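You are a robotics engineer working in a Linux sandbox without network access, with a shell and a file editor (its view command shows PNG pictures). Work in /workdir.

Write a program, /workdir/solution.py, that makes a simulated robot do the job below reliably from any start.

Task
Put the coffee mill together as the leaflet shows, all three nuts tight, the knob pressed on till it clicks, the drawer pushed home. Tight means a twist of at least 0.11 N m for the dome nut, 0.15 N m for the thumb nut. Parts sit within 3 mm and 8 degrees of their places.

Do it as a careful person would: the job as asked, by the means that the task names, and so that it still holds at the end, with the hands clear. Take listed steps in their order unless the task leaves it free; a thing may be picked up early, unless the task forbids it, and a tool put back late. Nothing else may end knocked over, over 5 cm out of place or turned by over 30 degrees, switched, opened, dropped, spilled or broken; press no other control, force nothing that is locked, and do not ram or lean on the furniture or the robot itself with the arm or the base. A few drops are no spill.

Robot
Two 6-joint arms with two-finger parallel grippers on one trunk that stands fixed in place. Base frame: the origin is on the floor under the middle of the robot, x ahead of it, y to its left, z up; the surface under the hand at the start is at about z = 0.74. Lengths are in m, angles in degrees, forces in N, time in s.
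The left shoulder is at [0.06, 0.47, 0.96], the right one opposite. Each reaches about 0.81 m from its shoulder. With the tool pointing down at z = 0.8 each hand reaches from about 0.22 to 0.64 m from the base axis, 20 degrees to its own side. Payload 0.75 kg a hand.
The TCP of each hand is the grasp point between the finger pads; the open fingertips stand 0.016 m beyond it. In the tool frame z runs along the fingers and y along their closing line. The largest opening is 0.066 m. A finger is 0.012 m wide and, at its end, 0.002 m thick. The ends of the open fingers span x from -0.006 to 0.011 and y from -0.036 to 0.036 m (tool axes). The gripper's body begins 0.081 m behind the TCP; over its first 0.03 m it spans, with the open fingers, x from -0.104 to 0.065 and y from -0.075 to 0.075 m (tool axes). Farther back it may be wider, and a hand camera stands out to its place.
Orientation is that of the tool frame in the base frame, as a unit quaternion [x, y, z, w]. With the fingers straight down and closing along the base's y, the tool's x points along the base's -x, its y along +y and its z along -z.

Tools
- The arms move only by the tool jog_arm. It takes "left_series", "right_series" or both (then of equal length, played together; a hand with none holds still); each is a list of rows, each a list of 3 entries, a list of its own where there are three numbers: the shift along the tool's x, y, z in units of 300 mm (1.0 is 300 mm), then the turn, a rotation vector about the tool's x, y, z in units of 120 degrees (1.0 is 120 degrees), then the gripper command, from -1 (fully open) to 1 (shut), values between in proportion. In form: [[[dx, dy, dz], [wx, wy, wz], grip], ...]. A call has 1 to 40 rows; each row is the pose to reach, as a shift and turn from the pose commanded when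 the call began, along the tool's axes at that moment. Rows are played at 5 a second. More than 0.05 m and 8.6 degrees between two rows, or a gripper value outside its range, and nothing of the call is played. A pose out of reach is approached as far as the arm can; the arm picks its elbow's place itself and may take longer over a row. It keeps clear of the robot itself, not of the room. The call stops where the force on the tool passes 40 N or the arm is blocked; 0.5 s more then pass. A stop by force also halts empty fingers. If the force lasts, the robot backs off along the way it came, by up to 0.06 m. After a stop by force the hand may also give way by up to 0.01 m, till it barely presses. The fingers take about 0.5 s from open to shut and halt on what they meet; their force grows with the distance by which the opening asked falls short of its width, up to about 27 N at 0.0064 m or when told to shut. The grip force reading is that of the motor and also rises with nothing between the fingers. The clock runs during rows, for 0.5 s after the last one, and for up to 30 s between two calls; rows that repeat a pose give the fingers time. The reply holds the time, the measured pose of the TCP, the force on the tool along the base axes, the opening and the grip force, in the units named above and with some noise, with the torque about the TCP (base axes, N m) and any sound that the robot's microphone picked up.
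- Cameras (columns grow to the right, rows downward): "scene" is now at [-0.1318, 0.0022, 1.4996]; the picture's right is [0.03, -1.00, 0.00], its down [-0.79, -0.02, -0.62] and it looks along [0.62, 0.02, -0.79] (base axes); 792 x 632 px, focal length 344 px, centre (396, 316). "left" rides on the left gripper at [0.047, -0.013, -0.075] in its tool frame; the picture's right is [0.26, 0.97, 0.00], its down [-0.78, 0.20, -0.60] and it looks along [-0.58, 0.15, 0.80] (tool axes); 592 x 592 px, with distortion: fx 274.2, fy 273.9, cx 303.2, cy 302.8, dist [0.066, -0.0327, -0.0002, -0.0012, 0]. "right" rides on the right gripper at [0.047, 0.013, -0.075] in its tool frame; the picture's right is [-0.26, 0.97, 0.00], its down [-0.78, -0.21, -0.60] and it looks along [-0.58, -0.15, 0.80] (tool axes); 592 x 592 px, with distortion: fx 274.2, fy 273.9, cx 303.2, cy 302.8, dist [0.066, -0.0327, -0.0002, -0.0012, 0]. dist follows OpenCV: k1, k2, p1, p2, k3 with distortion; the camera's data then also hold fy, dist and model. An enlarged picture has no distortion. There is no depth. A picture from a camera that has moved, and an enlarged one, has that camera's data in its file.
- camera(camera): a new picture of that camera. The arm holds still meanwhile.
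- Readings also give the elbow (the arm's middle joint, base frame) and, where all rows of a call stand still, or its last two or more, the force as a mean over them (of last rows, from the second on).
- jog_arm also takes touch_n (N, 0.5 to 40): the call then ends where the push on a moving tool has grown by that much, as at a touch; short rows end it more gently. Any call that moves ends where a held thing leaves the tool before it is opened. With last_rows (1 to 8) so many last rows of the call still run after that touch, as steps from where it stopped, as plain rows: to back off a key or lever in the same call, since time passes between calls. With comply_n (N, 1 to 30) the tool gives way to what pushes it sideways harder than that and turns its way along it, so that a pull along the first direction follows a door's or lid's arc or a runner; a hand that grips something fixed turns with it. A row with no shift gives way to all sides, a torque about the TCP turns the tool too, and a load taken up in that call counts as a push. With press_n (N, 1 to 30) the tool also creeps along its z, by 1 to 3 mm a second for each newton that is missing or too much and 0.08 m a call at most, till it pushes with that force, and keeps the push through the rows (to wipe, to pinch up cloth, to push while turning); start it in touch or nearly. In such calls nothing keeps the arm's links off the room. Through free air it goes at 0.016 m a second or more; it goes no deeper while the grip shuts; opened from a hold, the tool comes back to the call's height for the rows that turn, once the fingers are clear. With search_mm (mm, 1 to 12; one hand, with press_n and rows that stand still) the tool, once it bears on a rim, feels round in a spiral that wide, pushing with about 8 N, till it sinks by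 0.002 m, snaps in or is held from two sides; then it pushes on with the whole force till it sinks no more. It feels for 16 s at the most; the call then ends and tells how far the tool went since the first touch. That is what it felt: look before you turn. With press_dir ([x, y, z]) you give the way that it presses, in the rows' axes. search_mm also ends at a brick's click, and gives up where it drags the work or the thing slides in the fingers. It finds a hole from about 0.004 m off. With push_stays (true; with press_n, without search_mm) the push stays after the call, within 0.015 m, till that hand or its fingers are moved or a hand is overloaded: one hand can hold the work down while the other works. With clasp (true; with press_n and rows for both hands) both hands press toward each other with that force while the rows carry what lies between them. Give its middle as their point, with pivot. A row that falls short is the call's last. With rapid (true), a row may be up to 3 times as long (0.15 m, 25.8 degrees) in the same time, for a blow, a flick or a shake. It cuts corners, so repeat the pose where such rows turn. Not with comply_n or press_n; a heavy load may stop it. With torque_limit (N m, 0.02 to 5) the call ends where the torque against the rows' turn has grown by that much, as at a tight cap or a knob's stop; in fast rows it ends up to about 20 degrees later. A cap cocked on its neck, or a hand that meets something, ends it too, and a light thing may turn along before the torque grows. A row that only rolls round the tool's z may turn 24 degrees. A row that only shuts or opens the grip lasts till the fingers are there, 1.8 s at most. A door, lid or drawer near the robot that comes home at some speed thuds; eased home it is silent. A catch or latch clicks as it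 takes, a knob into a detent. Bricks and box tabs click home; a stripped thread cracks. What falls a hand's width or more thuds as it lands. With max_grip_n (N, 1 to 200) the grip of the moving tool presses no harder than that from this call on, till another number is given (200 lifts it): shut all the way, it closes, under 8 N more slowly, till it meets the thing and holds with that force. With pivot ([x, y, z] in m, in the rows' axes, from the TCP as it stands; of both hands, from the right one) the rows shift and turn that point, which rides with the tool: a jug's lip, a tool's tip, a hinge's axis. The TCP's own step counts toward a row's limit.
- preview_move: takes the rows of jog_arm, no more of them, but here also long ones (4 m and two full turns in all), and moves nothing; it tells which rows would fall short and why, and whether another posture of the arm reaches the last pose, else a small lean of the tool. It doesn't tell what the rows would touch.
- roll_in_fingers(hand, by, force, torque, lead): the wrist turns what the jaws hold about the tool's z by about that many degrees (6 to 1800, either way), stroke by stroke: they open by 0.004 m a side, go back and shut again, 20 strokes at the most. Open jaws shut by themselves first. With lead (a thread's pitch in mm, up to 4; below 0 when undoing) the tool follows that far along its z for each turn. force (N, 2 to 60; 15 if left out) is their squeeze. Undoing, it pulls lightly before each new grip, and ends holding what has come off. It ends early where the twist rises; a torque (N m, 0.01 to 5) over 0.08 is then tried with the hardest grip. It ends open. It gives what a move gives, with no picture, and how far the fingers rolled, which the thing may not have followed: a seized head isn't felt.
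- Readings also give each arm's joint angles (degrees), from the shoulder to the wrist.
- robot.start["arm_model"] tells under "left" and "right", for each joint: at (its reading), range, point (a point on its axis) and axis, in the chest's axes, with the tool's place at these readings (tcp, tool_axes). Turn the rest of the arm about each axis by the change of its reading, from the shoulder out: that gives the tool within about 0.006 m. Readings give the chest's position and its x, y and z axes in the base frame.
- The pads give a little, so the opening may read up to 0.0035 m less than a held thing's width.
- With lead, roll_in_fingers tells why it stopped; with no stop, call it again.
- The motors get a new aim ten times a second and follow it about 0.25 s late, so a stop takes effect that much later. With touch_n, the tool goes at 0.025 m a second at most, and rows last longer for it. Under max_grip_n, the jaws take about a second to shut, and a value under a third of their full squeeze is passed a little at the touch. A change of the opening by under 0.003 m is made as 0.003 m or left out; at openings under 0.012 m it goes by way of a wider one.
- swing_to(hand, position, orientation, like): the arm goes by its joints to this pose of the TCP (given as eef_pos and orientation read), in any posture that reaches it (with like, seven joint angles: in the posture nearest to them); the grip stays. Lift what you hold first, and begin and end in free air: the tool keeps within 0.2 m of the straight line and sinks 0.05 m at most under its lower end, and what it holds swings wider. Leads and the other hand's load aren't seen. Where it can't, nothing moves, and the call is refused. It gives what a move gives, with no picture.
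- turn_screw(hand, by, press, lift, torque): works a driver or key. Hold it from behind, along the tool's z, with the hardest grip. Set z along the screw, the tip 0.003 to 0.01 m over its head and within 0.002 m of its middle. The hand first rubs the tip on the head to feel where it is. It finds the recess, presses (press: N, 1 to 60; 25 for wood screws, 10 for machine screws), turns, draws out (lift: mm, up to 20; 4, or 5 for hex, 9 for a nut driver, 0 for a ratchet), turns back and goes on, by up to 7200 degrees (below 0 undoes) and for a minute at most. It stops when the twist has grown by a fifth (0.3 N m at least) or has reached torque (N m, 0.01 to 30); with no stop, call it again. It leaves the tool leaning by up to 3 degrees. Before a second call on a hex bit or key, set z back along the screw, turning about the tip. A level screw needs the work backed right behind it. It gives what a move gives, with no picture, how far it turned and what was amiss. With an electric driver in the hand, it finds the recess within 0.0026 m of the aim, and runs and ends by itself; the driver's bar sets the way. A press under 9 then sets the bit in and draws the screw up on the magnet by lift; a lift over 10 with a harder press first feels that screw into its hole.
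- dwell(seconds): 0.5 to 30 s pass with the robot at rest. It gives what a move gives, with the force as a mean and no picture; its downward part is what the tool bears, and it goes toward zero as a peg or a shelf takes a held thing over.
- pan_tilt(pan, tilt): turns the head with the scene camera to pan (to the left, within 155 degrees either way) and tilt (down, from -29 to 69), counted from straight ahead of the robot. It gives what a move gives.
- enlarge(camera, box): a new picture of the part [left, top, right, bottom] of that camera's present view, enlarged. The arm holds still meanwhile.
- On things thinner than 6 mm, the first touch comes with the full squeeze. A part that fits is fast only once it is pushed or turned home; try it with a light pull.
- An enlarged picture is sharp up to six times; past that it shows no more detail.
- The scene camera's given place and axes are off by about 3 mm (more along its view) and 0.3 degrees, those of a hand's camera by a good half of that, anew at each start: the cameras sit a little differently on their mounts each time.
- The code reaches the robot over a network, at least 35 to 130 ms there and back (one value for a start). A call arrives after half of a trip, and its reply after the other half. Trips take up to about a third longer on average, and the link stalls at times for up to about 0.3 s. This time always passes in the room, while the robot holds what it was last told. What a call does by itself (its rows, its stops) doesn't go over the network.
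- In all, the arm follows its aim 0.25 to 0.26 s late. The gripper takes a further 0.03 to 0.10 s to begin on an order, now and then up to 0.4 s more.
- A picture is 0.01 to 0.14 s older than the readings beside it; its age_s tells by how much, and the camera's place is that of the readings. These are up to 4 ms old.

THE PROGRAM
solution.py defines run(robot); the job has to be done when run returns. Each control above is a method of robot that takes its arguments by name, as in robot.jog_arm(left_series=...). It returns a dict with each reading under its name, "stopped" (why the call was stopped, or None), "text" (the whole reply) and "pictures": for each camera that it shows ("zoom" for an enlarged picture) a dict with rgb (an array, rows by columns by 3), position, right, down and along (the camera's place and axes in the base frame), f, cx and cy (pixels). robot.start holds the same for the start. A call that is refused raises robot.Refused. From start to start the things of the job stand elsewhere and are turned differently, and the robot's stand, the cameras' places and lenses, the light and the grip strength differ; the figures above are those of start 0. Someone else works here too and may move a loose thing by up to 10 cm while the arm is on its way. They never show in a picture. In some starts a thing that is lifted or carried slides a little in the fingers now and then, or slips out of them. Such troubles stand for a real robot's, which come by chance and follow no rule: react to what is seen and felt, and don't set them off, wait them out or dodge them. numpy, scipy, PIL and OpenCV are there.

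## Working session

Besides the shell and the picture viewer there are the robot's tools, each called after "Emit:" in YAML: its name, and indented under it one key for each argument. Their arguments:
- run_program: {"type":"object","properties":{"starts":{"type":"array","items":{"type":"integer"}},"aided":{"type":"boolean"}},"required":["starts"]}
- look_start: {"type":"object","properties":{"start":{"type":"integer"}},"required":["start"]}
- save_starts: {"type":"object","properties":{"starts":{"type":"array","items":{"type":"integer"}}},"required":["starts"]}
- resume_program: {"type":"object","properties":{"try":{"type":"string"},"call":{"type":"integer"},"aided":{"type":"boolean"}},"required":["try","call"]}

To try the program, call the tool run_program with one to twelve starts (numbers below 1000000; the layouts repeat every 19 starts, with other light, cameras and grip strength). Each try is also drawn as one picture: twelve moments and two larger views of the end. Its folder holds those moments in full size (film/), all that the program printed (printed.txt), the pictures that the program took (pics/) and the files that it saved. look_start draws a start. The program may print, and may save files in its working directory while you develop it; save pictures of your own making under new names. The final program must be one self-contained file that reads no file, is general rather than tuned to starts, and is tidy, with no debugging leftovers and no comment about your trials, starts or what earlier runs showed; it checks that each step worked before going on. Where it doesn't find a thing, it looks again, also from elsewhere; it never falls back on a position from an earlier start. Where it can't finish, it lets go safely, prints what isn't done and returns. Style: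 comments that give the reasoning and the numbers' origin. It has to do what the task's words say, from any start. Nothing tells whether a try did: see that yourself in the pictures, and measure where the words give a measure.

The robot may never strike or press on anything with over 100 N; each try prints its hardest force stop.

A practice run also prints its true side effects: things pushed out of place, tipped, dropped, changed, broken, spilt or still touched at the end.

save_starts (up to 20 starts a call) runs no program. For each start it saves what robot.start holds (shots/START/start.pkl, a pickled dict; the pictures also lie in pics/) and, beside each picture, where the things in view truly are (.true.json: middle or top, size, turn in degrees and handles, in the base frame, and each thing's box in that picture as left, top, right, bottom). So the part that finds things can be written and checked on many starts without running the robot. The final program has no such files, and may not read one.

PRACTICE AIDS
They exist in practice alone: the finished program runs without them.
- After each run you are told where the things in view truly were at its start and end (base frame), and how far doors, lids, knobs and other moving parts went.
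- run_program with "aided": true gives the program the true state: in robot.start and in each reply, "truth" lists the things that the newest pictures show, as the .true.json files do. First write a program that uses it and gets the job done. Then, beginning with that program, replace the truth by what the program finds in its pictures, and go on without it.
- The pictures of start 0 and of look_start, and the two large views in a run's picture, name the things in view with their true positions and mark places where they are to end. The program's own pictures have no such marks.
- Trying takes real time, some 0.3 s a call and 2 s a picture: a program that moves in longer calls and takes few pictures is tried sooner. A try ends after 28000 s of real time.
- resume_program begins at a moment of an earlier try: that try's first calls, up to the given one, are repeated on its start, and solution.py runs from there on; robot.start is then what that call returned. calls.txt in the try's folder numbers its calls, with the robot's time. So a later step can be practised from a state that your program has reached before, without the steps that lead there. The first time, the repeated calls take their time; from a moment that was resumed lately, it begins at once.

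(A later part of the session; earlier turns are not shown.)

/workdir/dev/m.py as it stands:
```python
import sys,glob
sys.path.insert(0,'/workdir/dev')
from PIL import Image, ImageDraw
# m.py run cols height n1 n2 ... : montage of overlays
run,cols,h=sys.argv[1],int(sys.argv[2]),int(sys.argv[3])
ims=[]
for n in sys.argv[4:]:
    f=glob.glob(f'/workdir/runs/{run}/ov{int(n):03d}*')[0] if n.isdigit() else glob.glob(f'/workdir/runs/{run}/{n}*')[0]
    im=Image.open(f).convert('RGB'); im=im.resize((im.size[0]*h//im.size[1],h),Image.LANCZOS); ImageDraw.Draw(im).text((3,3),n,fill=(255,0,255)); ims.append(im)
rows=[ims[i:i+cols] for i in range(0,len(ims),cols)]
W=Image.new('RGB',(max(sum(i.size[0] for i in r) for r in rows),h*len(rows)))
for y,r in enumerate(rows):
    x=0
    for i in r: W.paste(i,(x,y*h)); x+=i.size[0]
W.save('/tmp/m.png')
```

```bash
cd /workdir && for r in 051_start54 051_start62 051_start63 050_start53; do echo $r; grep "^drawer" runs/$r/log.txt | tail -3; done; grep -v "opening\|rated\|creep\|^   \[" runs/051_start40/log.txt | sed -n '/=== dome_on/,/=== s12/p' | awk '/^height/{h=$0; next} /^ fit/{f=1; printf "\n%s", $6; next} {if(h&&f){sub(/.*\[/,"",h); sub(/\].*/,"",h); n=split(h,a," "); printf " h=%s", a[n]; h=""; f=0}; printf " | %s", $0}' | sed -E 's/ trim \[[^]]*\]//g; s/idle [-0-9.]* //g; s/ +/ /g' | cut -c1-260
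```

```text
051_start54
drawer [ -1.6 -41.7   2.6] [-0.9  0.2 -0.6]
drawer [ -1.5 -43.    1.3] [ 2.2  0.3 -0.8]
drawer [-0.  -1.2  0.7] [-0.3  0.   0.4]
051_start62
drawer [-0.  -3.6  1.8] [-0.9  0.1 -0.1]
drawer [ 0.  -4.   1.9] [-0.5  0.  -0.4]
drawer [ 0.1 -1.3  1.3] [ 0.  -0.   0.1]
051_start63
drawer [  1.7 -44.1   2.6] [-1.1 -1.1 -0. ]
drawer [  1.7 -47.1   0.9] [ 1.9 -0.9 -0.6]
drawer [ 0.1 -1.1  0.5] [-0.2 -0.2  0.3]
050_start53
drawer [  0.9 -38.8   0.6] [1.7 1.7 0.7]
drawer [  0.6 -39.9   0.8] [1.2 1.6 1.2]
drawer [-0.3 -0.4  0.3] [0.3 0.  0.1]
 | === dome_on at call 844 t 1179.2 cpu 177 | hold 3.9 right 0 -99 70 0.015
1188.1: h=6.9 | crank seen 3 37 16 | crank seen 0 103 11
1201.9: h=6.4 | crank left 181 | settle [1. 0.8 6.9] | settle [-0.7 -0.5 2.7] | hand [ 0.1 0.6 10.4] | turn 0.02 22.6 [ 7.9 11.3 0.2] 44 end [-0.7 0.5 10. ] | crank seen 261 24 17 | crank seen 264 45 7
1230.0: h=6.6 | crank left 85 | settle [-0.5 0.2 3.7] | settle [-0.7 -0.5 3.7] | hand [-0.2 -0. 3.8] | turn 0.07 22.6 [-12.1 -16.4 -2.6] 42 end [-1.2 1.3 2.8] | crank seen 330 35 15 | crank seen 330 67 14
1256.3: h=6.4 | crank left 56 | hand [-0.6 0.2 0.7] | turn 0.04 23.1 [ 0.6 -0.7 0.9] 28 end [-1. 1.3 0.8] | crank seen 336 23 16 | crank seen 336 61 31
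1269.0: h=6.4 | crank left 33 | hand [ 0. 0. -0.9] | turn -0.0 22.9 [11.6 16.7 10.4] 16 end [-0.6 0.7 -0.2] | crank seen 357 25 16 | crank seen 0 60 32
1280.1: h=6.4 | crank left 33 | settle [ 0.2 0.4 -2.7] | hand [ 0.4 0.6 -0.3] | turn 0.03 22.9 [-5.2 -8.8 -0.2] 16 end [-0.5 1. 0. ] | crank seen 357 24 16 | crank seen 0 64 31
1296.9: h=6.5 | crank left 32 | hand [-1.3 -0. -1.4] | turn 0.06 22.9 [6.1 6.7 7.4] 15 end [-1.6 1.3 -1.3] | crank seen 0 24 16 | crank seen 0 63 35
1308.2: h=6.3 | crank left 32 | hand [-0.3 1.2 1.1] | turn 0.03 22.9 [-5.2 -7.9 -0.4] 15 end [-0.4 1.5 1. ] | crank seen 339 33 11 | crank seen 339 58 21
1320.3: h=6.4 | crank left 11 | hand [-0.2 1.2 0.2] | turn 0.05 23.1 [-3.3 -6.4 -0.2] 5 end [-0.5 1. 0.1] | crank seen 0 35 14 | crank seen 0 60 22
1331.7: h=6.4 | crank left 10
1341.0: h=6.4 | settle [-0.1 -0.4 -1.7] | settle [ 0.1 0.3 -1.9] | hand [-0. 0.4 0.4] | turn 0.03 31.2 [-3.1 -5.8 -0.4] -43 end [-0.5 0.6 -0.3]
1371.7: h=6.3 | settle [-0.9 0.1 -2.4] | hand [0.1 0.8 1. ] | turn 0.01 30.9 [1.7 3. 2.4] -43 end [-1.1 -0.2 -1.4]
1390.1: h=5.7 | hand [-0.4 -0.1 0.8] | turn 0.0 30.9 [-6.5 -9.7 -2.5] -43 end [0.2 0.6 0.8]
1406.7: h=5.2 | hand [-0.1 -0. 0.9] | turn 0.02 30.9 [-11.9 -19. -5.1] -43 end [-0.6 0.2 -2.4]
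1424.6: h=4.6 | settle [-1.2 -0.6 -2.5] | settle [0.4 1.4 3.4] | hand [0.5 0.5 7.8] | turn inf 22.9 [-3.8 -5.5 0. ] -38 end [-3.9 2.9 8.2]
1441.0: h=4.4 | settle [0.2 0.9 6.9] | settle [0.2 0.2 9.4] | hand [ 0.1 -0.2 9.5] | turn 0.02 30.7 [ 7.7 10.4 2.2] -43 end [-0.1 1.1 6.6]
1469.7: h=4. | settle [0.7 0.8 4.9] | settle [ 0. -0.5 3.5] | hand [ 0.4 -0.2 6.3] | turn 0.02 31.2 [ 7.4 11.6 3.2] -43 end [-0.3 -0.1 3.5]
1499.6: h=3.6 | settle [ 1.3 -0.3 1.9] | hand [-0.7 -0.1 1.2] | turn 0.01 30.9 [ 8.9 12.8 3. ] -43 end [ 0.4 -0.2 0.7]
1522.5: h=3.2 | hand [ 1. 0.3 -0. ] | turn -0.0 30.7 [-1. -2.6 -2.3] -43 end [-0.8 0.4 -1.7]
1538.4: h=2.7 | settle [-0.6 -0.1 -2.5] | hand [-0.9 -0.7 -0.5] | turn -0.0 31.2 [-1.6 -2.5 -1.4] -43 end [ 0.5 0.3 -0. ]
1557.5: h=2.2 | hand [-1. -0.3 -1. ] | turn inf 20.8 [-3.5 -5.7 0.7] -31 end [-5.6 2.4 -0.8]
1564.9: h=2.3 | settle [-0.8 0.1 -2.4] | settle [ 0.3 0.3 -1.7] | hand [ 0. 0.2 -1.9] | turn 0.23 22.9 [5.8 7. 5.4] 43 end [-0.2 0.5 -1.9] | settle [-0.2 -0.4 -3.1] | settle [-0.5 -0.9 -3.6] | hand [-0.4 -0.3 -3.9] | turn 0 0.0 [ -8.8 -12.6 -3.9] -3 end [-11.1
1687.5: h=1.7 | settle [-0.1 -0.5 -1.6] | hand [ 0.3 -0.4 -0.1] | turn 0 19.5 [11.7 15.7 7.8] 28 end [-9.7 9. -0.2]
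1698.0: h=1.5 | hand [-0.4 -0. -0.9] | turn 0 20.5 [-5.7 -8.2 -2.2] 27 end [-9.6 8.9 -0.8]
1708.9: h=1.3 | settle [-0.2 -0.7 -2.3] | settle [ 0.1 0.2 -3.2] | hand [-0.2 -0.3 -1.9] | turn 0 19.2 [ 9.1 12. 4.7] 27 end [-9.2 8.4 -2.8]
1731.6: h=1.2 | settle [ 0.3 -0.9 -7. ] | settle [-0.2 0.2 -3.3] | hand [-0.1 -0.2 -5.5] | turn 0 19.0 [-10.7 -17. -4.9] 16 end [-10.1 8. -3.5]
1749.3: h=1.3 | settle [ 0.5 -0.8 -3.2] | settle [ 0.6 -0.6 -1.8] | hand [ 0.6 -0.2 -2. ] | turn 0 0.0 [6.7 9.7 4.6] 4 end [-13.2 7.9 -1.7] | settle [-0.2 -0.1 -3.2] | settle [ 0. 0.1 -1.7] | hand [-0.6 -1.3 -4.2] | turn 0 0.0 [ -5.8 -10. -4. ] 7 end [-12.5 8.
1856.3: h=2.1 | settle [-0.3 0. -3.3] | settle [ 0.1 0.1 -1.5] | hand [ 0.2 0.3 -1.6] | turn 0 0.0 [6.1 8.4 2.9] 11 end [-11.3 6.4 -4.1] | settle [-0.3 -0.7 -4.9] | settle [ 0.2 0.1 -3.4] | hand [0.4 0.8 0.6] | turn 0 0.0 [ 9.1 11.2 4.1] 22 end [-11.7 9.7 -1.6
2047.9: h=1.7 | crank seen 345 129 17
2059.8: h=1.4 | crank left 246 | settle [-0.2 -1.5 -8.5] | settle [ 0.4 0.4 -1.8] | hand [ 0.1 0.2 -4.5] | turn 0.01 23.1 [ -8.7 -13.3 -0.1] 44 end [-0.7 0.7 -4.3] | crank seen 273 91 13
2080.8: h=1.4 | crank left 159 | settle [ 3. -1.7 -4.9] | hand [-0.2 -0.5 -0.3] | turn 0 19.5 [ -9.4 -12.5 -4.5] 33 end [-6.4 8. -0.7] | crank seen 312 136 9
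2102.6: h=1.3 | crank left 112 | settle [ 0.6 -0.8 5.8] | settle [-0.3 -0.4 5.9] | hand [-0.2 -0.1 6. ] | turn 0.03 22.6 [-3.8 -6.3 0.3] 43 end [1.2 0.2 4.6] | crank seen 273 22 3 | crank seen 276 56 -2
2127.0: h=0.9 | crank left 28 | settle [ 1.7 -0.8 9.1] | settle [-0.1 0.1 7.9] | hand [-0.3 -0.5 9.5] | turn 0.04 22.9 [16.6 22.2 2.2] 14 end [-0.3 -0.4 9.4] | crank seen 333 82 9
2150.0: h=1.2 | crank left 0 | === s12 at call 1487 t 2157.1 cpu 289
```

```bash
cd /workdir && python dev/m.py 051_start40 2 420 187 188 202 203
```

```text
(no output)
```

View /tmp/m.png

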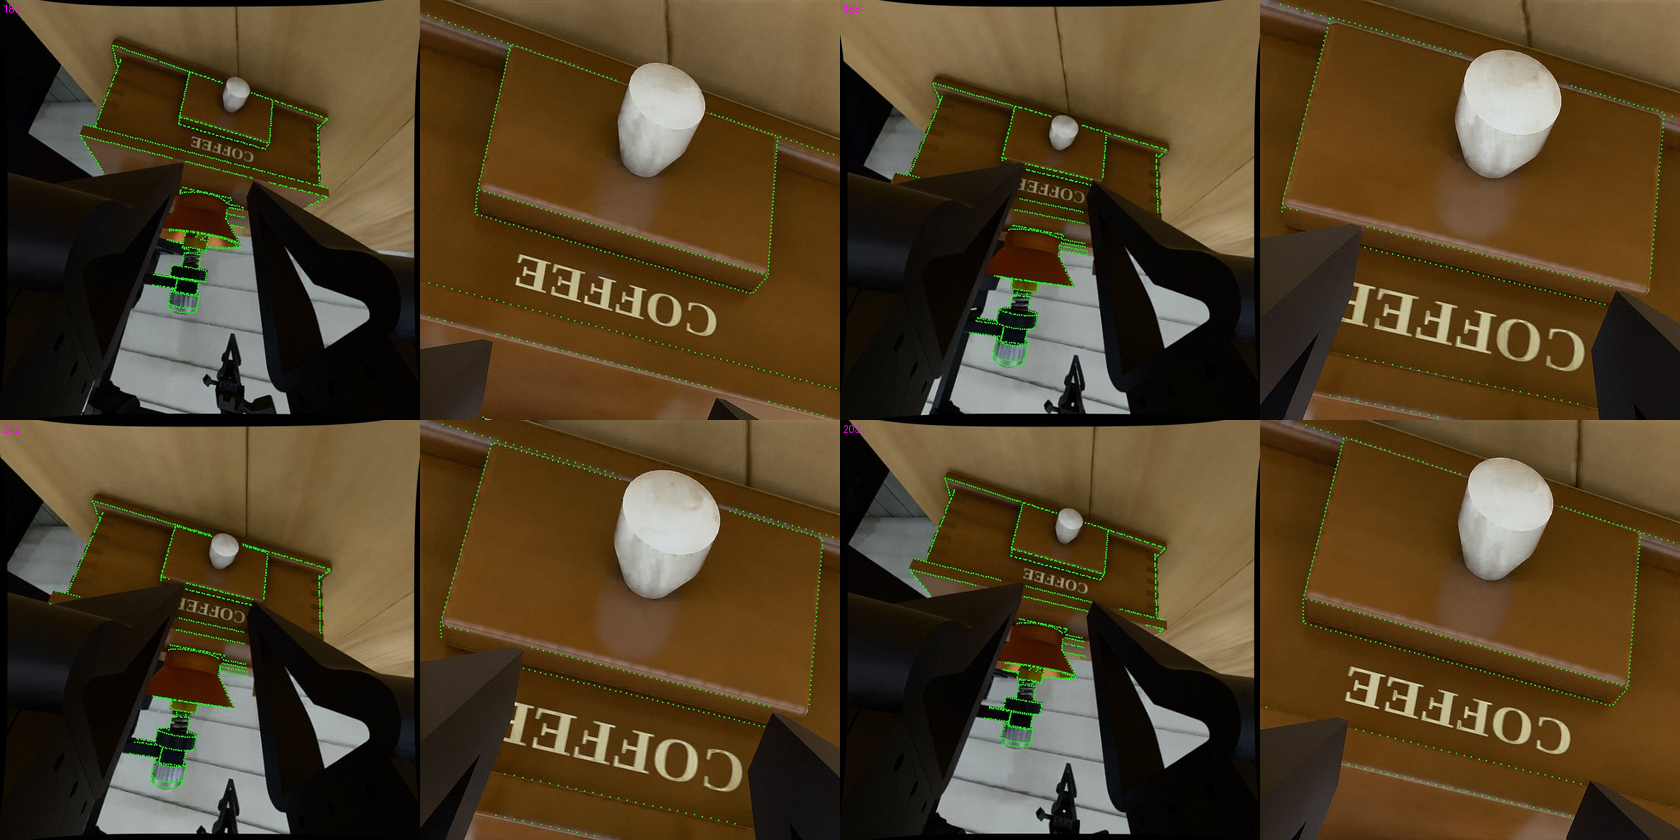

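```bash
cd /workdir; wc -l src/*.py; cat src/k_nuts.py
```

```text
   117 src/a_geom.py
   121 src/b_shape.py
   237 src/c_vision.py
   158 src/d_parts.py
   269 src/e_arm.py
   299 src/f_bench.py
   212 src/g_survey.py
   273 src/h_hands.py
   175 src/i_spot.py
   371 src/j_mill.py
   243 src/k_nuts.py
    94 src/l_run.py
  2569 total


# ---------------------------------------------------------------- the nuts

class NutHand:
    """An upright hand round a nut that sits on its thread. It turns the nut in strokes, from -stroke to
    stroke about its azimuth in the case's frame. The threads are right-handed, with 0.8 to 1 mm of pitch."""

    FAST = 23 * DEG  # the robot's limit for a row that only rolls is 24 degrees
    LIGHT = 4.5 * MM  # this squeeze gives two thirds of the full grip
    # The task asks for 0.11 and 0.15 N m. The reading is up to 0.06 off, and the pads slip at about 0.3.
    TWIST = 0.22
    HOLD = 0.15  # N m that a tight nut has to bear the other way; a loose one turns at 0.05
    SEATED = 3.5 * MM  # a nut starts 6 to 7 mm above its seat; seen from above, its height is up to 2.5 mm off

    def __init__(self, mill, nut, seat, arm, azimuth, stroke, home=None):
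        self.mill, self.nut, self.seat, self.arm, self.azimuth, self.stroke = mill, nut, seat, arm, azimuth, stroke
        self.home = home  # where on the table a thumb nut's stud is to stay
        self.grip = next(grip for grip in nut.kind.grips if lean_of(grip.tool) > 179 * DEG)
        self.loose = self.grip.width + 7 * MM
        # The dome nut is low: fingers that are higher slip off it, lower ones grip the crank's hub as well.
        self.leeway = 1.5 * MM if nut.kind is DOME_NUT else 4 * MM
        self.trim = np.zeros(3)  # makes up for the arm's drift while the wrist rocks
        mill.bench.travel(arm, shift(z=HOVER) @ self.tool())
        self.look()
        self.descend(0)

    def tool(self, angle=0.0):
        axes = self.mill.case.pose @ spin(z=self.azimuth) @ spin(y=np.pi) @ spin(z=angle)
        return pose(axes, carry(self.nut.pose, self.grip.tool[:3, 3]))

    def miss(self):
        return self.arm.miss(self.tool(), ON_AXIS)

    def descend(self, angle):
        self.arm.opening = self.loose + 3 * MM
        if self.arm.creep(self.tool(angle), ON_AXIS, fine=12 * MM) > 4 * MM:
            raise Trouble(f"the fingers met something above the {self.nut.kind.name}")

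    def look(self):
        """Measure how far the nut still is above its seat, and where the strokes have shuffled the case."""
        case = self.mill.case
        self.seat.assume(self.nut, (inv(self.seat.pose()) @ self.nut.pose)[2, 3])
        doubts = Doubt(case, (3.5, 3.5, 2), (0.5, 0.5, 3), self.nut.pose[:3, 3]), Doubt(self.nut, (0.3, 0.3, 1), 0)
        if self.mill.see(self.arm, self.nut.corners, *doubts)[self.nut] < 0.4:
            raise Trouble(f"the {self.nut.kind.name} is not on its thread")
        self.mill.compare(self.nut)  # dev
        return self.seat.height(self.nut)

    def middle(self):
        """The command that holds the hand round the nut, in the middle of its stroke."""
        return shift(*self.trim) @ self.arm.at_ease(self.arm.reach(self.tool()))

    def sweep(self, first, last, pace, opening):
        middle = self.middle()
        return [(middle @ spin(z=angle), opening) for angle in np.linspace(first, last, int(abs(last - first) / pace) + 2)]

    def roll(self, angle):
        """Turn the open hand to an angle of its stroke."""
        self.arm.jog(*zip(*self.sweep(yaw_of(inv(self.middle()) @ self.arm.command), angle, self.FAST, self.loose)))
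        return self.arm

    def turn(self, span, pace, squeeze, count=1, **options):
        """Strokes clockwise through the angle span, at pace a row, with the jaws asked that much narrower
        than the nut. Tells the twist that the nut bore at the end, infinite if that stopped the hand."""
        arm = self.roll(-span / 2)
        # The arm sinks at a stop and when the nut drags it along. Only a new descent mends that.
        for _ in range(2):
            aside, low = norm(self.miss()[:2]) > 3 * MM, self.miss()[2]
            if aside or abs(low) > self.leeway:
                print('settle', self.miss() / MM)  # dev
                if aside or low > 0:
                    arm.rise(max(low, 0) + 0.012)
                self.descend(-span / 2)
                self.roll(-span / 2)
        print('hand', self.miss() / MM, 'trim', self.trim / MM)  # dev
        idle = arm.twist  # dev
        rows = self.sweep(-span / 2, span / 2, pace, self.grip.width - squeeze)
        rows += (self.sweep(span / 2, -span / 2, self.FAST, self.loose) + rows) * (count - 1)
        played = arm.jog(*zip(*rows[:40]), **options)
        twist = np.inf if "torque" in arm.stopped else 0 if arm.stopped else arm.twist * np.sign(span)
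        print('turn', round(twist, 2), 'idle', round(idle, 2), round(arm.gap / MM, 1), arm.force, round(yaw_of(inv(self.middle()) @ arm.read) / DEG), 'end', self.miss() / MM)  # dev
        arm.set_opening(self.loose)
        if played and count > 1:
            self.trim = np.clip(self.trim + 0.6 * self.miss(), -4 * MM, 4 * MM)
        return twist

    def draw_home(self):
        """Draw the case back by the nut if the strokes have shuffled it off the work spot."""
        way = np.zeros(3) if self.home is None else (self.home - self.nut.pose[:3, 3]) * [1, 1, 0]
        if norm(way) > 12 * MM:
            arm, case = self.roll(0), self.mill.case
            arm.set_opening(0.0)
            before = arm.pose
            # The hand trails its command by 5 mm or more before the case slides.
            arm.line(shift(*way + 5 * MM * unit(way)) @ before, 0.03)
            arm.hold()
            arm.set_opening(self.loose)
            print('drawn', way / MM, offset(before, arm.pose)[:3] / MM)  # dev
            case.local = shift(*offset(before, arm.pose)[:2]) @ case.local
            self.look()

    def run(self, way):
        """Spin the nut down (way = 1) or up (-1) with a light grip, till it resists or gets no farther.
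        Tells its height."""
        heights = [self.seat.height(self.nut)]
        for _ in range(24):
            resists = self.turn(2 * self.stroke * way, self.FAST, self.LIGHT, 5, torque_limit=0.12) > 0.13
            if not resists:
                # Five strokes move it by about 0.6 mm.
                self.seat.assume(self.nut, min(heights[-1] - 0.6 * MM * way, self.seat.rest))
            heights.append(self.look())
            self.draw_home()
            stuck = len(heights) > 4 and (heights[-5] - heights[-1]) * way < 0.5 * MM
            if stuck or resists and heights[-1] < self.SEATED:
                break
        return heights[-1]

    def tighten(self, span):
        """Run the nut down, then turn it slowly with the full grip till it bears the twist again and again."""
        def bears(span, twist, strokes):
            return any(self.turn(span, 2.5 * DEG, self.grip.width, torque_limit=twist) > twist for _ in range(strokes))

        for _ in range(5):
            if self.run(1) < self.SEATED and all(bears(span, self.TWIST, 5) for _ in range(2)):
                # A nut that binds just above its seat stops the hand too, but comes loose at a touch.
                # It has to be unscrewed and started anew.
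                if not bears(-span, self.HOLD, 1):
                    print('BOUND')  # dev
                    self.run(-1)
                elif bears(span, self.TWIST, 5) and self.look() < self.SEATED:
                    return
        raise Trouble(f"the {self.nut.kind.name} does not get tight")

    def turn_crank(self, direction, back):
        """Turn the shaft by the dome nut till the crank points that way in the case's frame. It goes
        clockwise, which cannot undo the nut, unless the other way is shorter than back."""
        for _ in range(20):
            self.mill.see_crank(self.roll(angle) for angle in (0, self.stroke, -self.stroke))
            self.look()
            left = (yaw_of(inv(self.mill.case.pose) @ self.mill.crank.pose) - direction + back) % (2 * np.pi) - back
            print('crank left', round(left / DEG))  # dev
            if abs(left) <= 10 * DEG:
                return
            self.turn(np.clip(left, -2 * self.stroke, 2 * self.stroke), 7 * DEG, self.LIGHT)
        raise Trouble("the crank does not turn")

    def leave(self):
        self.arm.hold()
        self.mill.hands.let_go(self.arm, self.nut)


class Nuts:
    """Puts the nuts on and tightens them."""

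    # The shaft turns freely, so the other hand holds the crank. Its open jaws come from outside, nearly level
    # so as to pass under the first hand, and reach 18 mm past the crank's pin on both sides.
    HOLDS = grips((0, 0, 0), 28, (0,), (-60, -70, -80), np.array([2, 0, -2]) * MM)
    # The crank's end hangs 10 mm low till the nut is down. The fingers cover it in both places.
    CRANK_END, APPROACH = np.array([72, 0, 2]) * MM, 0.05

    def __init__(self, mill):
        self.mill, self.bench, self.hands = mill, mill.bench, mill.hands
        self.studs = None  # their places before any nut is turned

    def azimuths(self, nut, seat, stroke, azimuths):
        """The ways in which a hand can stand over a nut and make its strokes, as (effort, arm, azimuth)."""
        place = carry(seat.pose(seat.rest), [0, 0, 0.02])
        tools = np.array([pose(self.mill.case.pose @ spin(z=azimuth) @ spin(y=np.pi), place) for azimuth in azimuths])
        ways = [(effort, arm, azimuth) for arm in self.bench.arms
                for effort, azimuth in zip(stroke_effort(arm, tools, stroke), azimuths) if effort < np.inf]
        if not ways:
            raise Trouble(f"no hand reaches the {nut.kind.name} upright")
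        return sorted(ways, key=lambda way: way[0])

    def thumb_nut(self, number):
        self.studs = self.studs or [seat.pose()[:3, 3] for seat in self.mill.seats[THUMB_NUT]]
        seat = self.mill.seats[THUMB_NUT][number]
        nuts = [nut for nut in self.bench.placed if nut.kind is THUMB_NUT]
        nuts = [nut for nut in nuts if nut.parent is None or norm(offset(nut.pose, seat.pose())[:2]) < 0.02]
        if not nuts:
            raise Trouble("a thumb nut is not to be seen")
        nut = min(nuts, key=lambda nut: norm(offset(nut.pose, seat.pose())[:2]))
        self.mill.put_in(nut, seat)
        outward = np.pi * (seat.local[0, 3] > 0)
        _, arm, azimuth = self.azimuths(nut, seat, THUMB_STROKE, outward + THUMB_AZIMUTHS)[0]
        hand = NutHand(self.mill, nut, seat, arm, azimuth, THUMB_STROKE, self.studs[number])
        # Pads that slip for longer roll the hand off the nut.
        hand.tighten(28 * DEG)
        hand.leave()

    def plan_hold(self, nut, seat):
        """Which hand turns the dome nut at which azimuth, and in which direction and how the other one holds
        the crank. It has to be on the side away from the robot's trunk."""
        case, crank, choices = self.mill.case, self.mill.crank, []
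        directions = np.arange(-90, 91, 5) * DEG - yaw_of(case.pose)
        for effort, arm, azimuth in self.azimuths(nut, seat, DOME_STROKE, np.arange(0, 360, 30) * DEG):
            holder = self.bench.other(arm)
            for direction, hold in product(directions, self.HOLDS):
                tool = pose(case.pose @ spin(z=direction), crank.pose[:3, 3]) @ shift(*self.CRANK_END) @ hold.tool
                tools = np.array([tool, tool @ shift(z=-self.APPROACH)])
                choices.append((effort + holder.strain(tools).mean(), arm, azimuth, direction, hold, tools))
        choices = sorted((choice for choice in choices if choice[0] < np.inf), key=lambda choice: choice[0])
        obstacles = self.bench.obstacles(crank)
        for room, (cost, arm, azimuth, direction, hold, tools) in product((0.015, 0.008, 0.002), choices):
            holder = self.bench.other(arm)
            over = pose(case.pose @ spin(z=azimuth) @ spin(y=np.pi), carry(seat.pose(), [0, 0, 0.018]))
            swept = sum((arm.body(arm.links.inverse(over @ spin(z=turn)), 0.032) for turn in np.linspace(-1, 1, 5) * DOME_STROKE), [])
            if all(min(self.bench.clearance(holder, holder.reach(tool), hold.width, obstacles + swept, room)) >= room for tool in tools):
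                print('hold', round(cost, 1), arm.side, round(azimuth / DEG), round(direction / DEG), round(180 - lean_of(hold.tool) / DEG), room)  # dev
                return arm, azimuth, direction, hold
        raise Trouble("no hand can hold the crank")

    def dome_nut(self):
        def holding():
            end = carry(standing(*crank.pose[:3, 3], yaw_of(crank.pose)), self.CRANK_END)
            return pose(self.mill.case.pose @ spin(z=direction), end) @ hold.tool

        nut, seat, crank = self.bench.the(DOME_NUT), self.mill.seats[DOME_NUT][0], self.mill.crank
        self.bench.face_case()
        if nut.parent is seat.parent:
            self.mill.find_crank()
        self.mill.put_in(nut, seat)
        self.mill.checkpoint('dome_on')  # dev
        arm, azimuth, direction, hold = self.plan_hold(nut, seat)
        hand, holder = NutHand(self.mill, nut, seat, arm, azimuth, DOME_STROKE), self.bench.other(arm)
        hand.turn_crank(direction, 10 * DEG)
        holder.opening = hold.width
        self.bench.travel(holder, holding() @ shift(z=-self.APPROACH), alone=False)
        if self.bench.measure([self.bench.snap(holder)], self.mill.doubts())[crank] < 0.4:
            raise Trouble("the crank is not where it was seen")
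        if holder.creep(holding(), way=holding()[:3, 2], fine=20 * MM, pace=4 * MM) > 5 * MM:
            raise Trouble("the fingers met the crank's end")
        holder.hold()
        # The play of the square and of the holding hand takes up half of a stroke.
        hand.tighten(2 * DOME_STROKE)
        # The nut has drawn the crank level.
        self.mill.seats[CRANK][0].assume(crank, 0)
        self.bench.withdraw(holder)
        self.bench.park(holder)
        # In the leaflet the crank points along the case's x.
        hand.turn_crank(0, 90 * DEG)
        hand.leave()
```

```bash
cd /workdir; cat src/j_mill.py
```

```text
# ---------------------------------------------------------------- fitting the parts

SHAFT_TIP, BRIDGE = 0.112, 0.029  # above the cone burr's foot; the hopper's bridge above its foot
NEAR = 0.015  # from this far above a close fit, the descent can still mend what a look has shown


class Seat:
    """Where a part sits on its parent, and the way there in mm above that place: where it first meets
    something (entry), from where on the fit is close (snug), from where it may be let go (slack), and
    where it then comes to rest. It fits after each turn by period, or any way round."""

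    def __init__(self, parent, place, entry, snug, slack, rest=0, period=0):
        self.parent, self.local, self.period = parent, shift(*np.array(place) * MM), period * DEG
        self.entry, self.snug, self.slack, self.rest = np.array([entry, snug, slack, rest]) * MM

    def pose(self, height=0.0):
        return self.parent.pose @ self.local @ shift(z=height)

    def nearest(self, goal, p):
        """The twin of goal that is least turned from p."""
        yaw = yaw_of(inv(goal) @ p)
        return goal @ spin(z=yaw - wrap(yaw, self.period) if self.period else yaw)

    def height(self, thing):
        """How far a part is above the seat; infinite if it is beside it or askew."""
        local = inv(self.pose()) @ thing.pose
        print('height', thing.kind.name, local[:3, 3] / MM, round(lean_of(local) / DEG, 1), round(wrap(yaw_of(local), self.period or 1e-6) / DEG))  # dev
        return local[2, 3] if norm(local[:2, 3]) < 3 * MM and lean_of(local) < 12 * DEG else np.inf

    def assume(self, thing, height):
        """Take a part to be that far above the seat."""
        thing.parent, thing.local = self.parent, inv(self.parent.pose) @ self.nearest(self.pose(height), thing.pose)


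class Mill:
    """Puts parts into their seats."""

    def __init__(self, hands):
        self.hands, self.bench = hands, hands.bench
        self.case, self.cone, self.crank = case, cone, crank = [self.bench.the(kind) for kind in (CASE, CONE, CRANK)]
        self.seats = {CONE: [Seat(case, (0, 0, 60), 12, 12, 6)],
                      RING: [Seat(case, (0, 0, 72), 100, 8, 4, period=90)],
                      HOPPER: [Seat(case, (0, 0, 80), 63, 13, 6, period=180)],
                      THUMB_NUT: [Seat(case, (x, 0, 84), 9, 9, 8, 6) for x in (-70, 70)],
                      BUSH: [Seat(case, (0, 0, 109), 63, 9, 5)],
                      SPRING: [Seat(cone, (0, 0, 67), 45, 36, 10, 2)],
                      COLLAR: [Seat(cone, (0, 0, 83), 29, 20, 8)],
                      CRANK: [Seat(cone, (0, 0, 92), 20, 11, 6, period=90)],
                      DOME_NUT: [Seat(cone, (0, 0, 102), 10, 10, 9, 7)],
                      KNOB: [Seat(crank, (72, 0, 10), 15, 15, 10, 2)]}

    # -------- measuring

    def doubts(self, *more):
        doubts = [Doubt(self.case, 2.5, (0.5, 0.5, 0.8), carry(self.case.pose, [0, 0, 0.09]))]
        cranked = self.crank.parent is self.cone
        if self.cone.parent is self.case:
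            # The shaft has play in its bearing; it leans less once the bush holds it.
            lean = 0.5 if self.bench.the(BUSH).parent is self.case else 1.5
            doubts.append(Doubt(self.cone, (0.1, 0.1, 0.3), (lean, lean, 4 * cranked)))
        if cranked:
            doubts.append(Doubt(self.crank, 0.3, (0.7, 0.7, 0)))
        return list({doubt.thing: doubt for doubt in doubts + list(more)}.values())

    def see(self, arm, points, *doubts):
        """Measure the mill in a whole picture and one enlarged round the points. It counts only if the
        case is in it. Tells what share of each thing's edges was found."""
        before = {thing: thing.local for thing in self.bench.things}
        pictures = [self.bench.snap(arm), self.bench.snap(arm, points)]
        for pushed in (False, True):
            if pushed:
                # The case is light enough for the hand to have pushed or turned it.
                self.bench.measure(pictures[:1], [Doubt(self.case, (7, 7, 1), (0, 0, 7), points.mean(0))])
            found = self.bench.measure(pictures, self.doubts(*doubts))
            if found[self.case] > 0.45 + 0.15 * pushed:
                return found
            for thing, local in before.items():
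                thing.local = local
        raise Trouble("the case is not where it was seen")

    def line_up(self, thing, target):
        """Measure a held part and the mill in the same pictures, so that the arm's errors drop out."""
        near = carry(target, list(product((-0.015, 0.015), repeat=3)))
        for _ in range(2):
            before = thing.local
            if self.see(thing.parent, np.vstack([thing.corners, near]), self.hands.held_doubt(thing))[thing] > 0.5:
                return
            thing.local = before
            if not self.hands.see_held(thing):
                raise Trouble(f"the {thing.kind.name} has slipped in the fingers")

    def views(self, point, arm=None):
        """Yields an arm whose camera is on a point: the given one as it stands, then each from above."""
        seen = arm is not None
        if seen:
            yield arm
        for arm in sorted(self.bench.arms, key=lambda arm: norm(arm.links.shoulder - point)):
            tool = self.bench.viewpoint(arm, point, 0.07, tilt=10 * DEG)
            if tool is not None:
                self.bench.travel(arm, tool)
                seen = True
                yield arm
        if not seen:
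            raise Trouble("no hand gets a view of the mill")

    def sits(self, thing, seat, arm=None):
        """Whether a part has come to rest in its seat. One that sticks on the way counts as loose again."""
        height = np.clip((inv(seat.pose()) @ thing.pose)[2, 3], 0, seat.slack)
        for arm in self.views(carry(seat.pose(), thing.kind.shape.middle * UP), arm):
            seat.assume(thing, (height + min(height, seat.rest)) / 2)
            doubt = Doubt(thing, (0.5, 0.5, 2), (1.5, 1.5, 3 if seat.period else 0))
            support = self.see(arm, thing.corners, doubt)[thing]
            self.compare(thing)  # dev
            if support > 0.5:
                if seat.height(thing) < seat.rest + 3 * MM:
                    return True
                thing.attach(None)
                return False
        thing.parent = thing.local = None
        raise Trouble(f"the {thing.kind.name} is not to be seen in its place")

    # -------- fitting

    def lower(self, thing, seat, goal, **options):
        return thing.parent.creep(seat.nearest(goal, thing.pose) @ inv(thing.local), thing.local[:3, 3], **options)

    def approach(self, thing, seat):
        """Line a held part up and lower it to just above its close fit. Tells whether it got there."""
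        self.line_up(thing, seat.pose(seat.entry))
        if seat.entry > seat.snug + NEAR:
            # First the bore goes over the shaft's tip, wherever that leans.
            tip = pose(seat.pose(), carry(self.cone.pose, [0, 0, SHAFT_TIP - BRIDGE * (thing.kind is HOPPER)]))
            self.lower(thing, seat, tip, fine=12 * MM, pace=3 * MM, exact=1.2 * MM)
            if thing.kind is BUSH:
                # Its bore is narrow, so it follows the shaft past the shoulders of the square.
                self.lower(thing, seat, pose(tip, carry(self.cone.pose, [0, 0, 0.088])), fine=np.inf, pace=3 * MM, gain=0.3)
        return self.lower(thing, seat, seat.pose(seat.snug + NEAR), fine=10 * MM, pace=3 * MM) < 5 * MM

    def thread(self, thing, seat, aside):
        """Lower a held part into the close fit, aiming that far aside along the camera's view, in which
        direction the pictures are least sure."""
        aside = shift(*aside * unit((thing.pose[:3, 3] - (thing.parent.pose @ thing.parent.mount)[:3, 3]) * [1, 1, 0]))
        self.lower(thing, seat, aside @ seat.pose(seat.snug + 2 * MM), exact=0.7 * MM)
        print('gate', offset(thing.pose, aside @ seat.pose(seat.snug))[:3] / MM)  # dev
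        # Once it is guided, the part decides where the hand goes.
        left = self.lower(thing, seat, aside @ seat.pose(seat.rest - MM), fine=np.inf, pace=max(seat.snug / 10, 2 * MM), gain=0.2)
        print('left', round(left / MM, 1), thing.parent.force)  # dev

    def offer(self, thing, seat):
        """Fetch a part and bring it into its seat, as far as it goes without force. Tells the arm."""
        def look():
            self.line_up(thing, seat.pose())
            seat.height(thing)  # dev
            x, y, z = (inv(seat.pose()) @ thing.pose)[:3, 3]
            return np.hypot(x, y), z

        above = seat.entry + LEAD_IN
        plan = self.hands.fetch(thing, Target(twins(seat.pose(), seat.period), above))
        arm, near = plan.arm, False
        self.bench.travel(arm, shift(z=above) @ plan.goal @ inv(thing.local))
        for attempt, aside in enumerate(np.array([0, 0, 1, -1, 0, 1.5, -1.5]) * MM):
            if not near and self.approach(thing, seat):
                near = look()[1] > seat.snug
            if near:
                self.thread(thing, seat, aside)
            miss, height = look()
            # A part that sticks in the chamfer is helped by feeling round. The knob would swing the crank away.
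            if seat.slack < height < seat.snug + 2 * MM and miss < 1.5 * MM and attempt and thing.kind not in (CRANK, KNOB):
                arm.press(-UP, 8, search_mm=2)
                miss, height = look()
            if seat.height(thing) < seat.slack:
                return arm
            # Measured at the rim, the miss is known best, so the next try goes by that look.
            near = height < seat.snug + 5 * MM and miss < 5 * MM
            arm.hold()
            arm.rise(0.028 if near else above + 0.01 - height)
            if thing is self.crank and near and attempt and miss < 1.5 * MM:
                # It rides on the square. Its hole has 15 degrees of play, so three turns cover all.
                self.cone.local = self.cone.local @ spin(z=30 * DEG)
        raise Trouble(f"the {thing.kind.name} does not go into its place")

    def put_in(self, thing, seat):
        if thing.parent is seat.parent and self.sits(thing, seat):
            return
        for _ in range(3):
            if thing is self.crank and thing.local is not None:
                self.see_square()
            arm = self.offer(thing, seat)
            self.hands.release(thing, seat.parent)
            if self.sits(thing, seat, arm):
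                return
        raise Trouble(f"the {thing.kind.name} sticks above its place")

    def add(self, kind):
        self.put_in(self.bench.the(kind), self.seats[kind][0])

    def see_square(self):
        """Find out how the square on the shaft is turned."""
        arm = next(self.views(carry(self.cone.pose, [0, 0, 0.098])))
        self.see(arm, carry(self.cone.pose, SQUARE.corners * [4, 4, 1]))
        picture = self.bench.snap(arm, carry(self.cone.pose, SQUARE.corners))
        turns = [spin(z=angle * DEG) for angle in range(-45, 45, 3)]
        evidence = self.bench.evidence(picture, SQUARE, [self.cone.pose @ turn for turn in turns], self.cone)
        self.cone.local = self.cone.local @ turns[evidence.argmax()]
        self.compare(self.cone)  # dev

    def see_crank(self, views):
        """Find out how far the shaft has turned with the crank on it; the shaft leans toward the crank.
        A finger may hide the crank, so views are added till one direction stands out."""
        turns, evidence = np.array([spin(z=angle * DEG) for angle in range(0, 360, 3)]), 0
        for arm in views:
            places = self.case.pose @ turns @ self.cone.local @ self.crank.local
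            evidence = evidence + self.bench.evidence(self.bench.snap(arm), CRANK.shape, places, self.crank)
            rivals = np.roll(evidence, -evidence.argmax())[7:-6]
            print('crank seen', evidence.argmax() * 3, round(evidence.max()), round(rivals.max()))  # dev
            if evidence.max() > max(rivals.max(), 0) + 25:
                break
        self.cone.local = turns[evidence.argmax()] @ self.cone.local
        return arm

    def find_crank(self, arm=None):
        """The same from above, for when the crank may have swung."""
        return self.see_crank(self.views(carry(self.cone.pose, [0, 0, SHAFT_TIP + 0.02]), arm))

    # -------- the knob

    def press_knob(self):
        """Put the knob on the crank's pin and press it till it clicks. The shut fingertips press on its
        top: in the jaws it would be held askew and bind."""
        def clicked():
            return any(sound in arm.heard for arm in self.bench.arms for sound in ("snap", "click"))

        knob, seat, arm = self.bench.the(KNOB), self.seats[KNOB][0], None
        if knob.parent is self.crank:
            arm = self.find_crank()
        else:
            for each in self.bench.arms:
                each.heard = ""
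            self.put_in(knob, seat)
        for _ in range(3):
            if clicked():
                break
            plan = self.hands.plan(knob, None, Target([knob.pose], grips=KNOB_PRESSES))
            if plan is None:
                raise Trouble("no hand can press on the knob")
            arm, tool = plan.arm, plan.grip.tool
            self.bench.travel(arm, shift(z=HOVER) @ plan.goal @ tool)
            if self.see(arm, knob.corners, Doubt(knob, (0.5, 0.5, 2), (1, 1, 0)))[knob] < 0.5:
                raise Trouble("the knob is not where it was seen")
            arm.opening = 0.0
            arm.creep(knob.pose @ tool, TIPS, fine=10 * MM, pace=3 * MM)
            # Push fits take up to 30 N.
            for force in (15, 22, 30):
                if not clicked():
                    arm.press(-UP, force)
                    print('pressed', force, (inv(seat.pose()) @ arm.pose)[:3, 3] / MM, clicked())  # dev
            self.bench.retreat(arm, HOVER)
            arm.set_opening(arm.OPEN)
            arm = self.find_crank(arm)
        if not self.sits(knob, seat, arm):
            raise Trouble("the knob is not on its pin")
        if not clicked():
            print("The knob has borne 30 N, but no click was heard.")

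    # -------- the drawer

    def drawer_at(self, distance, height=0.0):
        """The drawer's pose that far out from home."""
        return self.case.pose @ DRAWER_HOME @ shift(y=-distance, z=height)

    def drawer_out(self):
        local = inv(self.drawer_at(0)) @ self.bench.the(DRAWER).pose
        print('drawer', local[:3, 3] / MM, rotvec(local) / DEG)  # dev
        return -local[1, 3]

    def drawer_entering(self, depth, aside=0, height=0, yaw=0, dip=0):
        """The drawer's pose with its far end that deep in the opening, aside of its middle and above
        its floor (mm), and turned and dipped about that end (degrees)."""
        end = self.drawer_at(-depth * MM, height * MM) @ standing(aside * MM, 0, 0, yaw * DEG)
        return end @ spin(x=-dip * DEG) @ shift(y=-DRAWER_DEPTH)

    def back_out(self, drawer):
        """Draw the held drawer out of the opening, if it is in there, so that it can be lifted."""
        x, y, z = (inv(self.drawer_entering(-10)) @ drawer.pose)[:3, 3]
        if y > 0 and abs(x) < 0.03 and z < 0.03:
            # It jams if its front hangs low.
            drawer.parent.rise(max(3 * MM - z, 0))
            drawer.parent.line(shift(*-self.case.pose[:3, 1] * (y + 0.012)) @ drawer.parent.pose, 0.05)

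    def insert_drawer(self, arm):
        """Hold the drawer by its sides and put it into the opening, till the fingers are near the case.

        It has only 0.7 mm of room on each side. So it comes turned by 6 degrees, which puts one corner 6 mm
        ahead. That corner enters well inside the opening; then the drawer goes sideways to the opening's
        edge, which lines the other corner up. It also comes with its far end dipped by 4 degrees, because
        the hand sinks by up to 5 mm on the way in."""
        def place(depth, aside=0, height=1.0, yaw=0, dip=4):
            return self.drawer_entering(depth, aside * side, height, yaw * side, dip) @ inv(drawer.local)

        def move(tool, way, point=None, **options):
            point = carry(drawer.local, [0, DRAWER_DEPTH, 0]) if point is None else point
            arm.creep(tool, point, self.case.pose[:3, :3] @ unit(way), **options)
            self.drawer_out()  # dev

        def look():
            self.line_up(drawer, self.drawer_at(0))
            self.compare(drawer)  # dev
            return (DRAWER_DEPTH - self.drawer_out()) / MM

        drawer, run_up, last = self.bench.the(DRAWER), DRAWER_RUN_UP / MM, (DRAWER_DEPTH - DRAWER_LEFT) / MM
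        start = shift(y=-last * MM - DRAWER_RUN_UP, z=DRAWER_RUN_UP)
        self.hands.fetch(drawer, Target([self.drawer_entering(last)], also=[start], grips=DRAWER_GRIPS, arms=[arm]))
        # With this corner ahead, straightening the drawer takes back some of the tilt that the swing gives the hand.
        side = -np.sign(carry(inv(self.case.pose), arm.links.shoulder)[0] * drawer_slant(arm, self.case.pose))
        print('slant', drawer_slant(arm, self.case.pose), side)  # dev
        for _ in range(3):
            self.bench.travel(arm, place(-run_up, -2.5, run_up - 5, 6))
            look()
            # The leading corner comes down on the ledge before the opening, where the camera sees both.
            move(place(-6.5, -2.5, 1.5, 6), (0, 1, -1), exact=MM)
            look()
            move(place(0, -2.5, 1, 6), (0, 1, 0), swing=True)
            move(place(0.5, 1.3, 1, 6), (side, 0, 0), pace=1.5 * MM, swing=True)
            move(place(17, 1, 1, 3), (0, 1, 0), pace=3 * MM, gain=0.4, swing=True)
            arm.hold()
            # Now the opening guides the far end and the drawer swings in the pads, so it is the pads that are
            # steered; from here the drawer is measured 2 mm too high. One that is stuck pushes the case
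            # along, so its depth is looked at after each stretch.
            before, depth = 3, look()
            while before + 4 < depth < last - 5:
                move(place(min(depth + 14, last), height=3, dip=0), (0, 1, 0), PAD, pace=3 * MM, gain=0.4, swing=True)
                arm.hold()
                before, depth = depth, look()
            if depth > last - 8:
                return self.hands.release(drawer, self.case)
            self.back_out(drawer)
        raise Trouble("the drawer does not go into the opening")

    def push_drawer(self):
        """Put the drawer in and push it home."""
        def look():
            if self.see(arm, drawer.corners, Doubt(drawer, (0.5, 3, 0.7), (1.5, 0.3, 0.7)))[drawer] < 0.45:
                drawer.parent = drawer.local = None
                raise Trouble("the drawer is not in the opening")
            self.compare(drawer)  # dev
            return self.drawer_out()

        drawer = self.bench.the(DRAWER)
        self.bench.face_case()
        arm = min(self.bench.arms, key=lambda arm: drawer_effort(arm, self.case.pose[None])[0])
        if drawer.parent is not self.case:
            self.insert_drawer(arm)
        # The hand is aimed past home, as its joints give. The case then slides before anything is forced.
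        for beyond in (2 * MM, 4 * MM, 6 * MM):
            before = shift(y=-self.drawer_out() - 0.012)
            plan = self.hands.plan(drawer, None, Target([self.drawer_at(0)], 0.01, [before], DRAWER_PUSHES, [arm]))
            if plan is None:
                raise Trouble("no hand can push the drawer")
            tool, ahead = plan.grip.tool, self.case.pose[:3, 1]
            arm.opening = plan.grip.width + 16 * MM
            self.bench.travel(arm, shift(z=HOVER) @ self.drawer_at(0) @ before @ tool)
            arm.creep(self.drawer_at(look() + 0.012) @ tool, fine=0, pace=4 * MM)
            arm.creep(self.drawer_at(-beyond) @ tool, way=ahead, pace=4 * MM, swing=True)
            drawer.local = DRAWER_HOME
            arm.line(shift(*-0.015 * ahead + 0.01 * UP) @ arm.pose, 0.05)
            self.bench.retreat(arm, HOVER)
            if look() < 1.5 * MM:
                return
        raise Trouble("the drawer does not go home")
```

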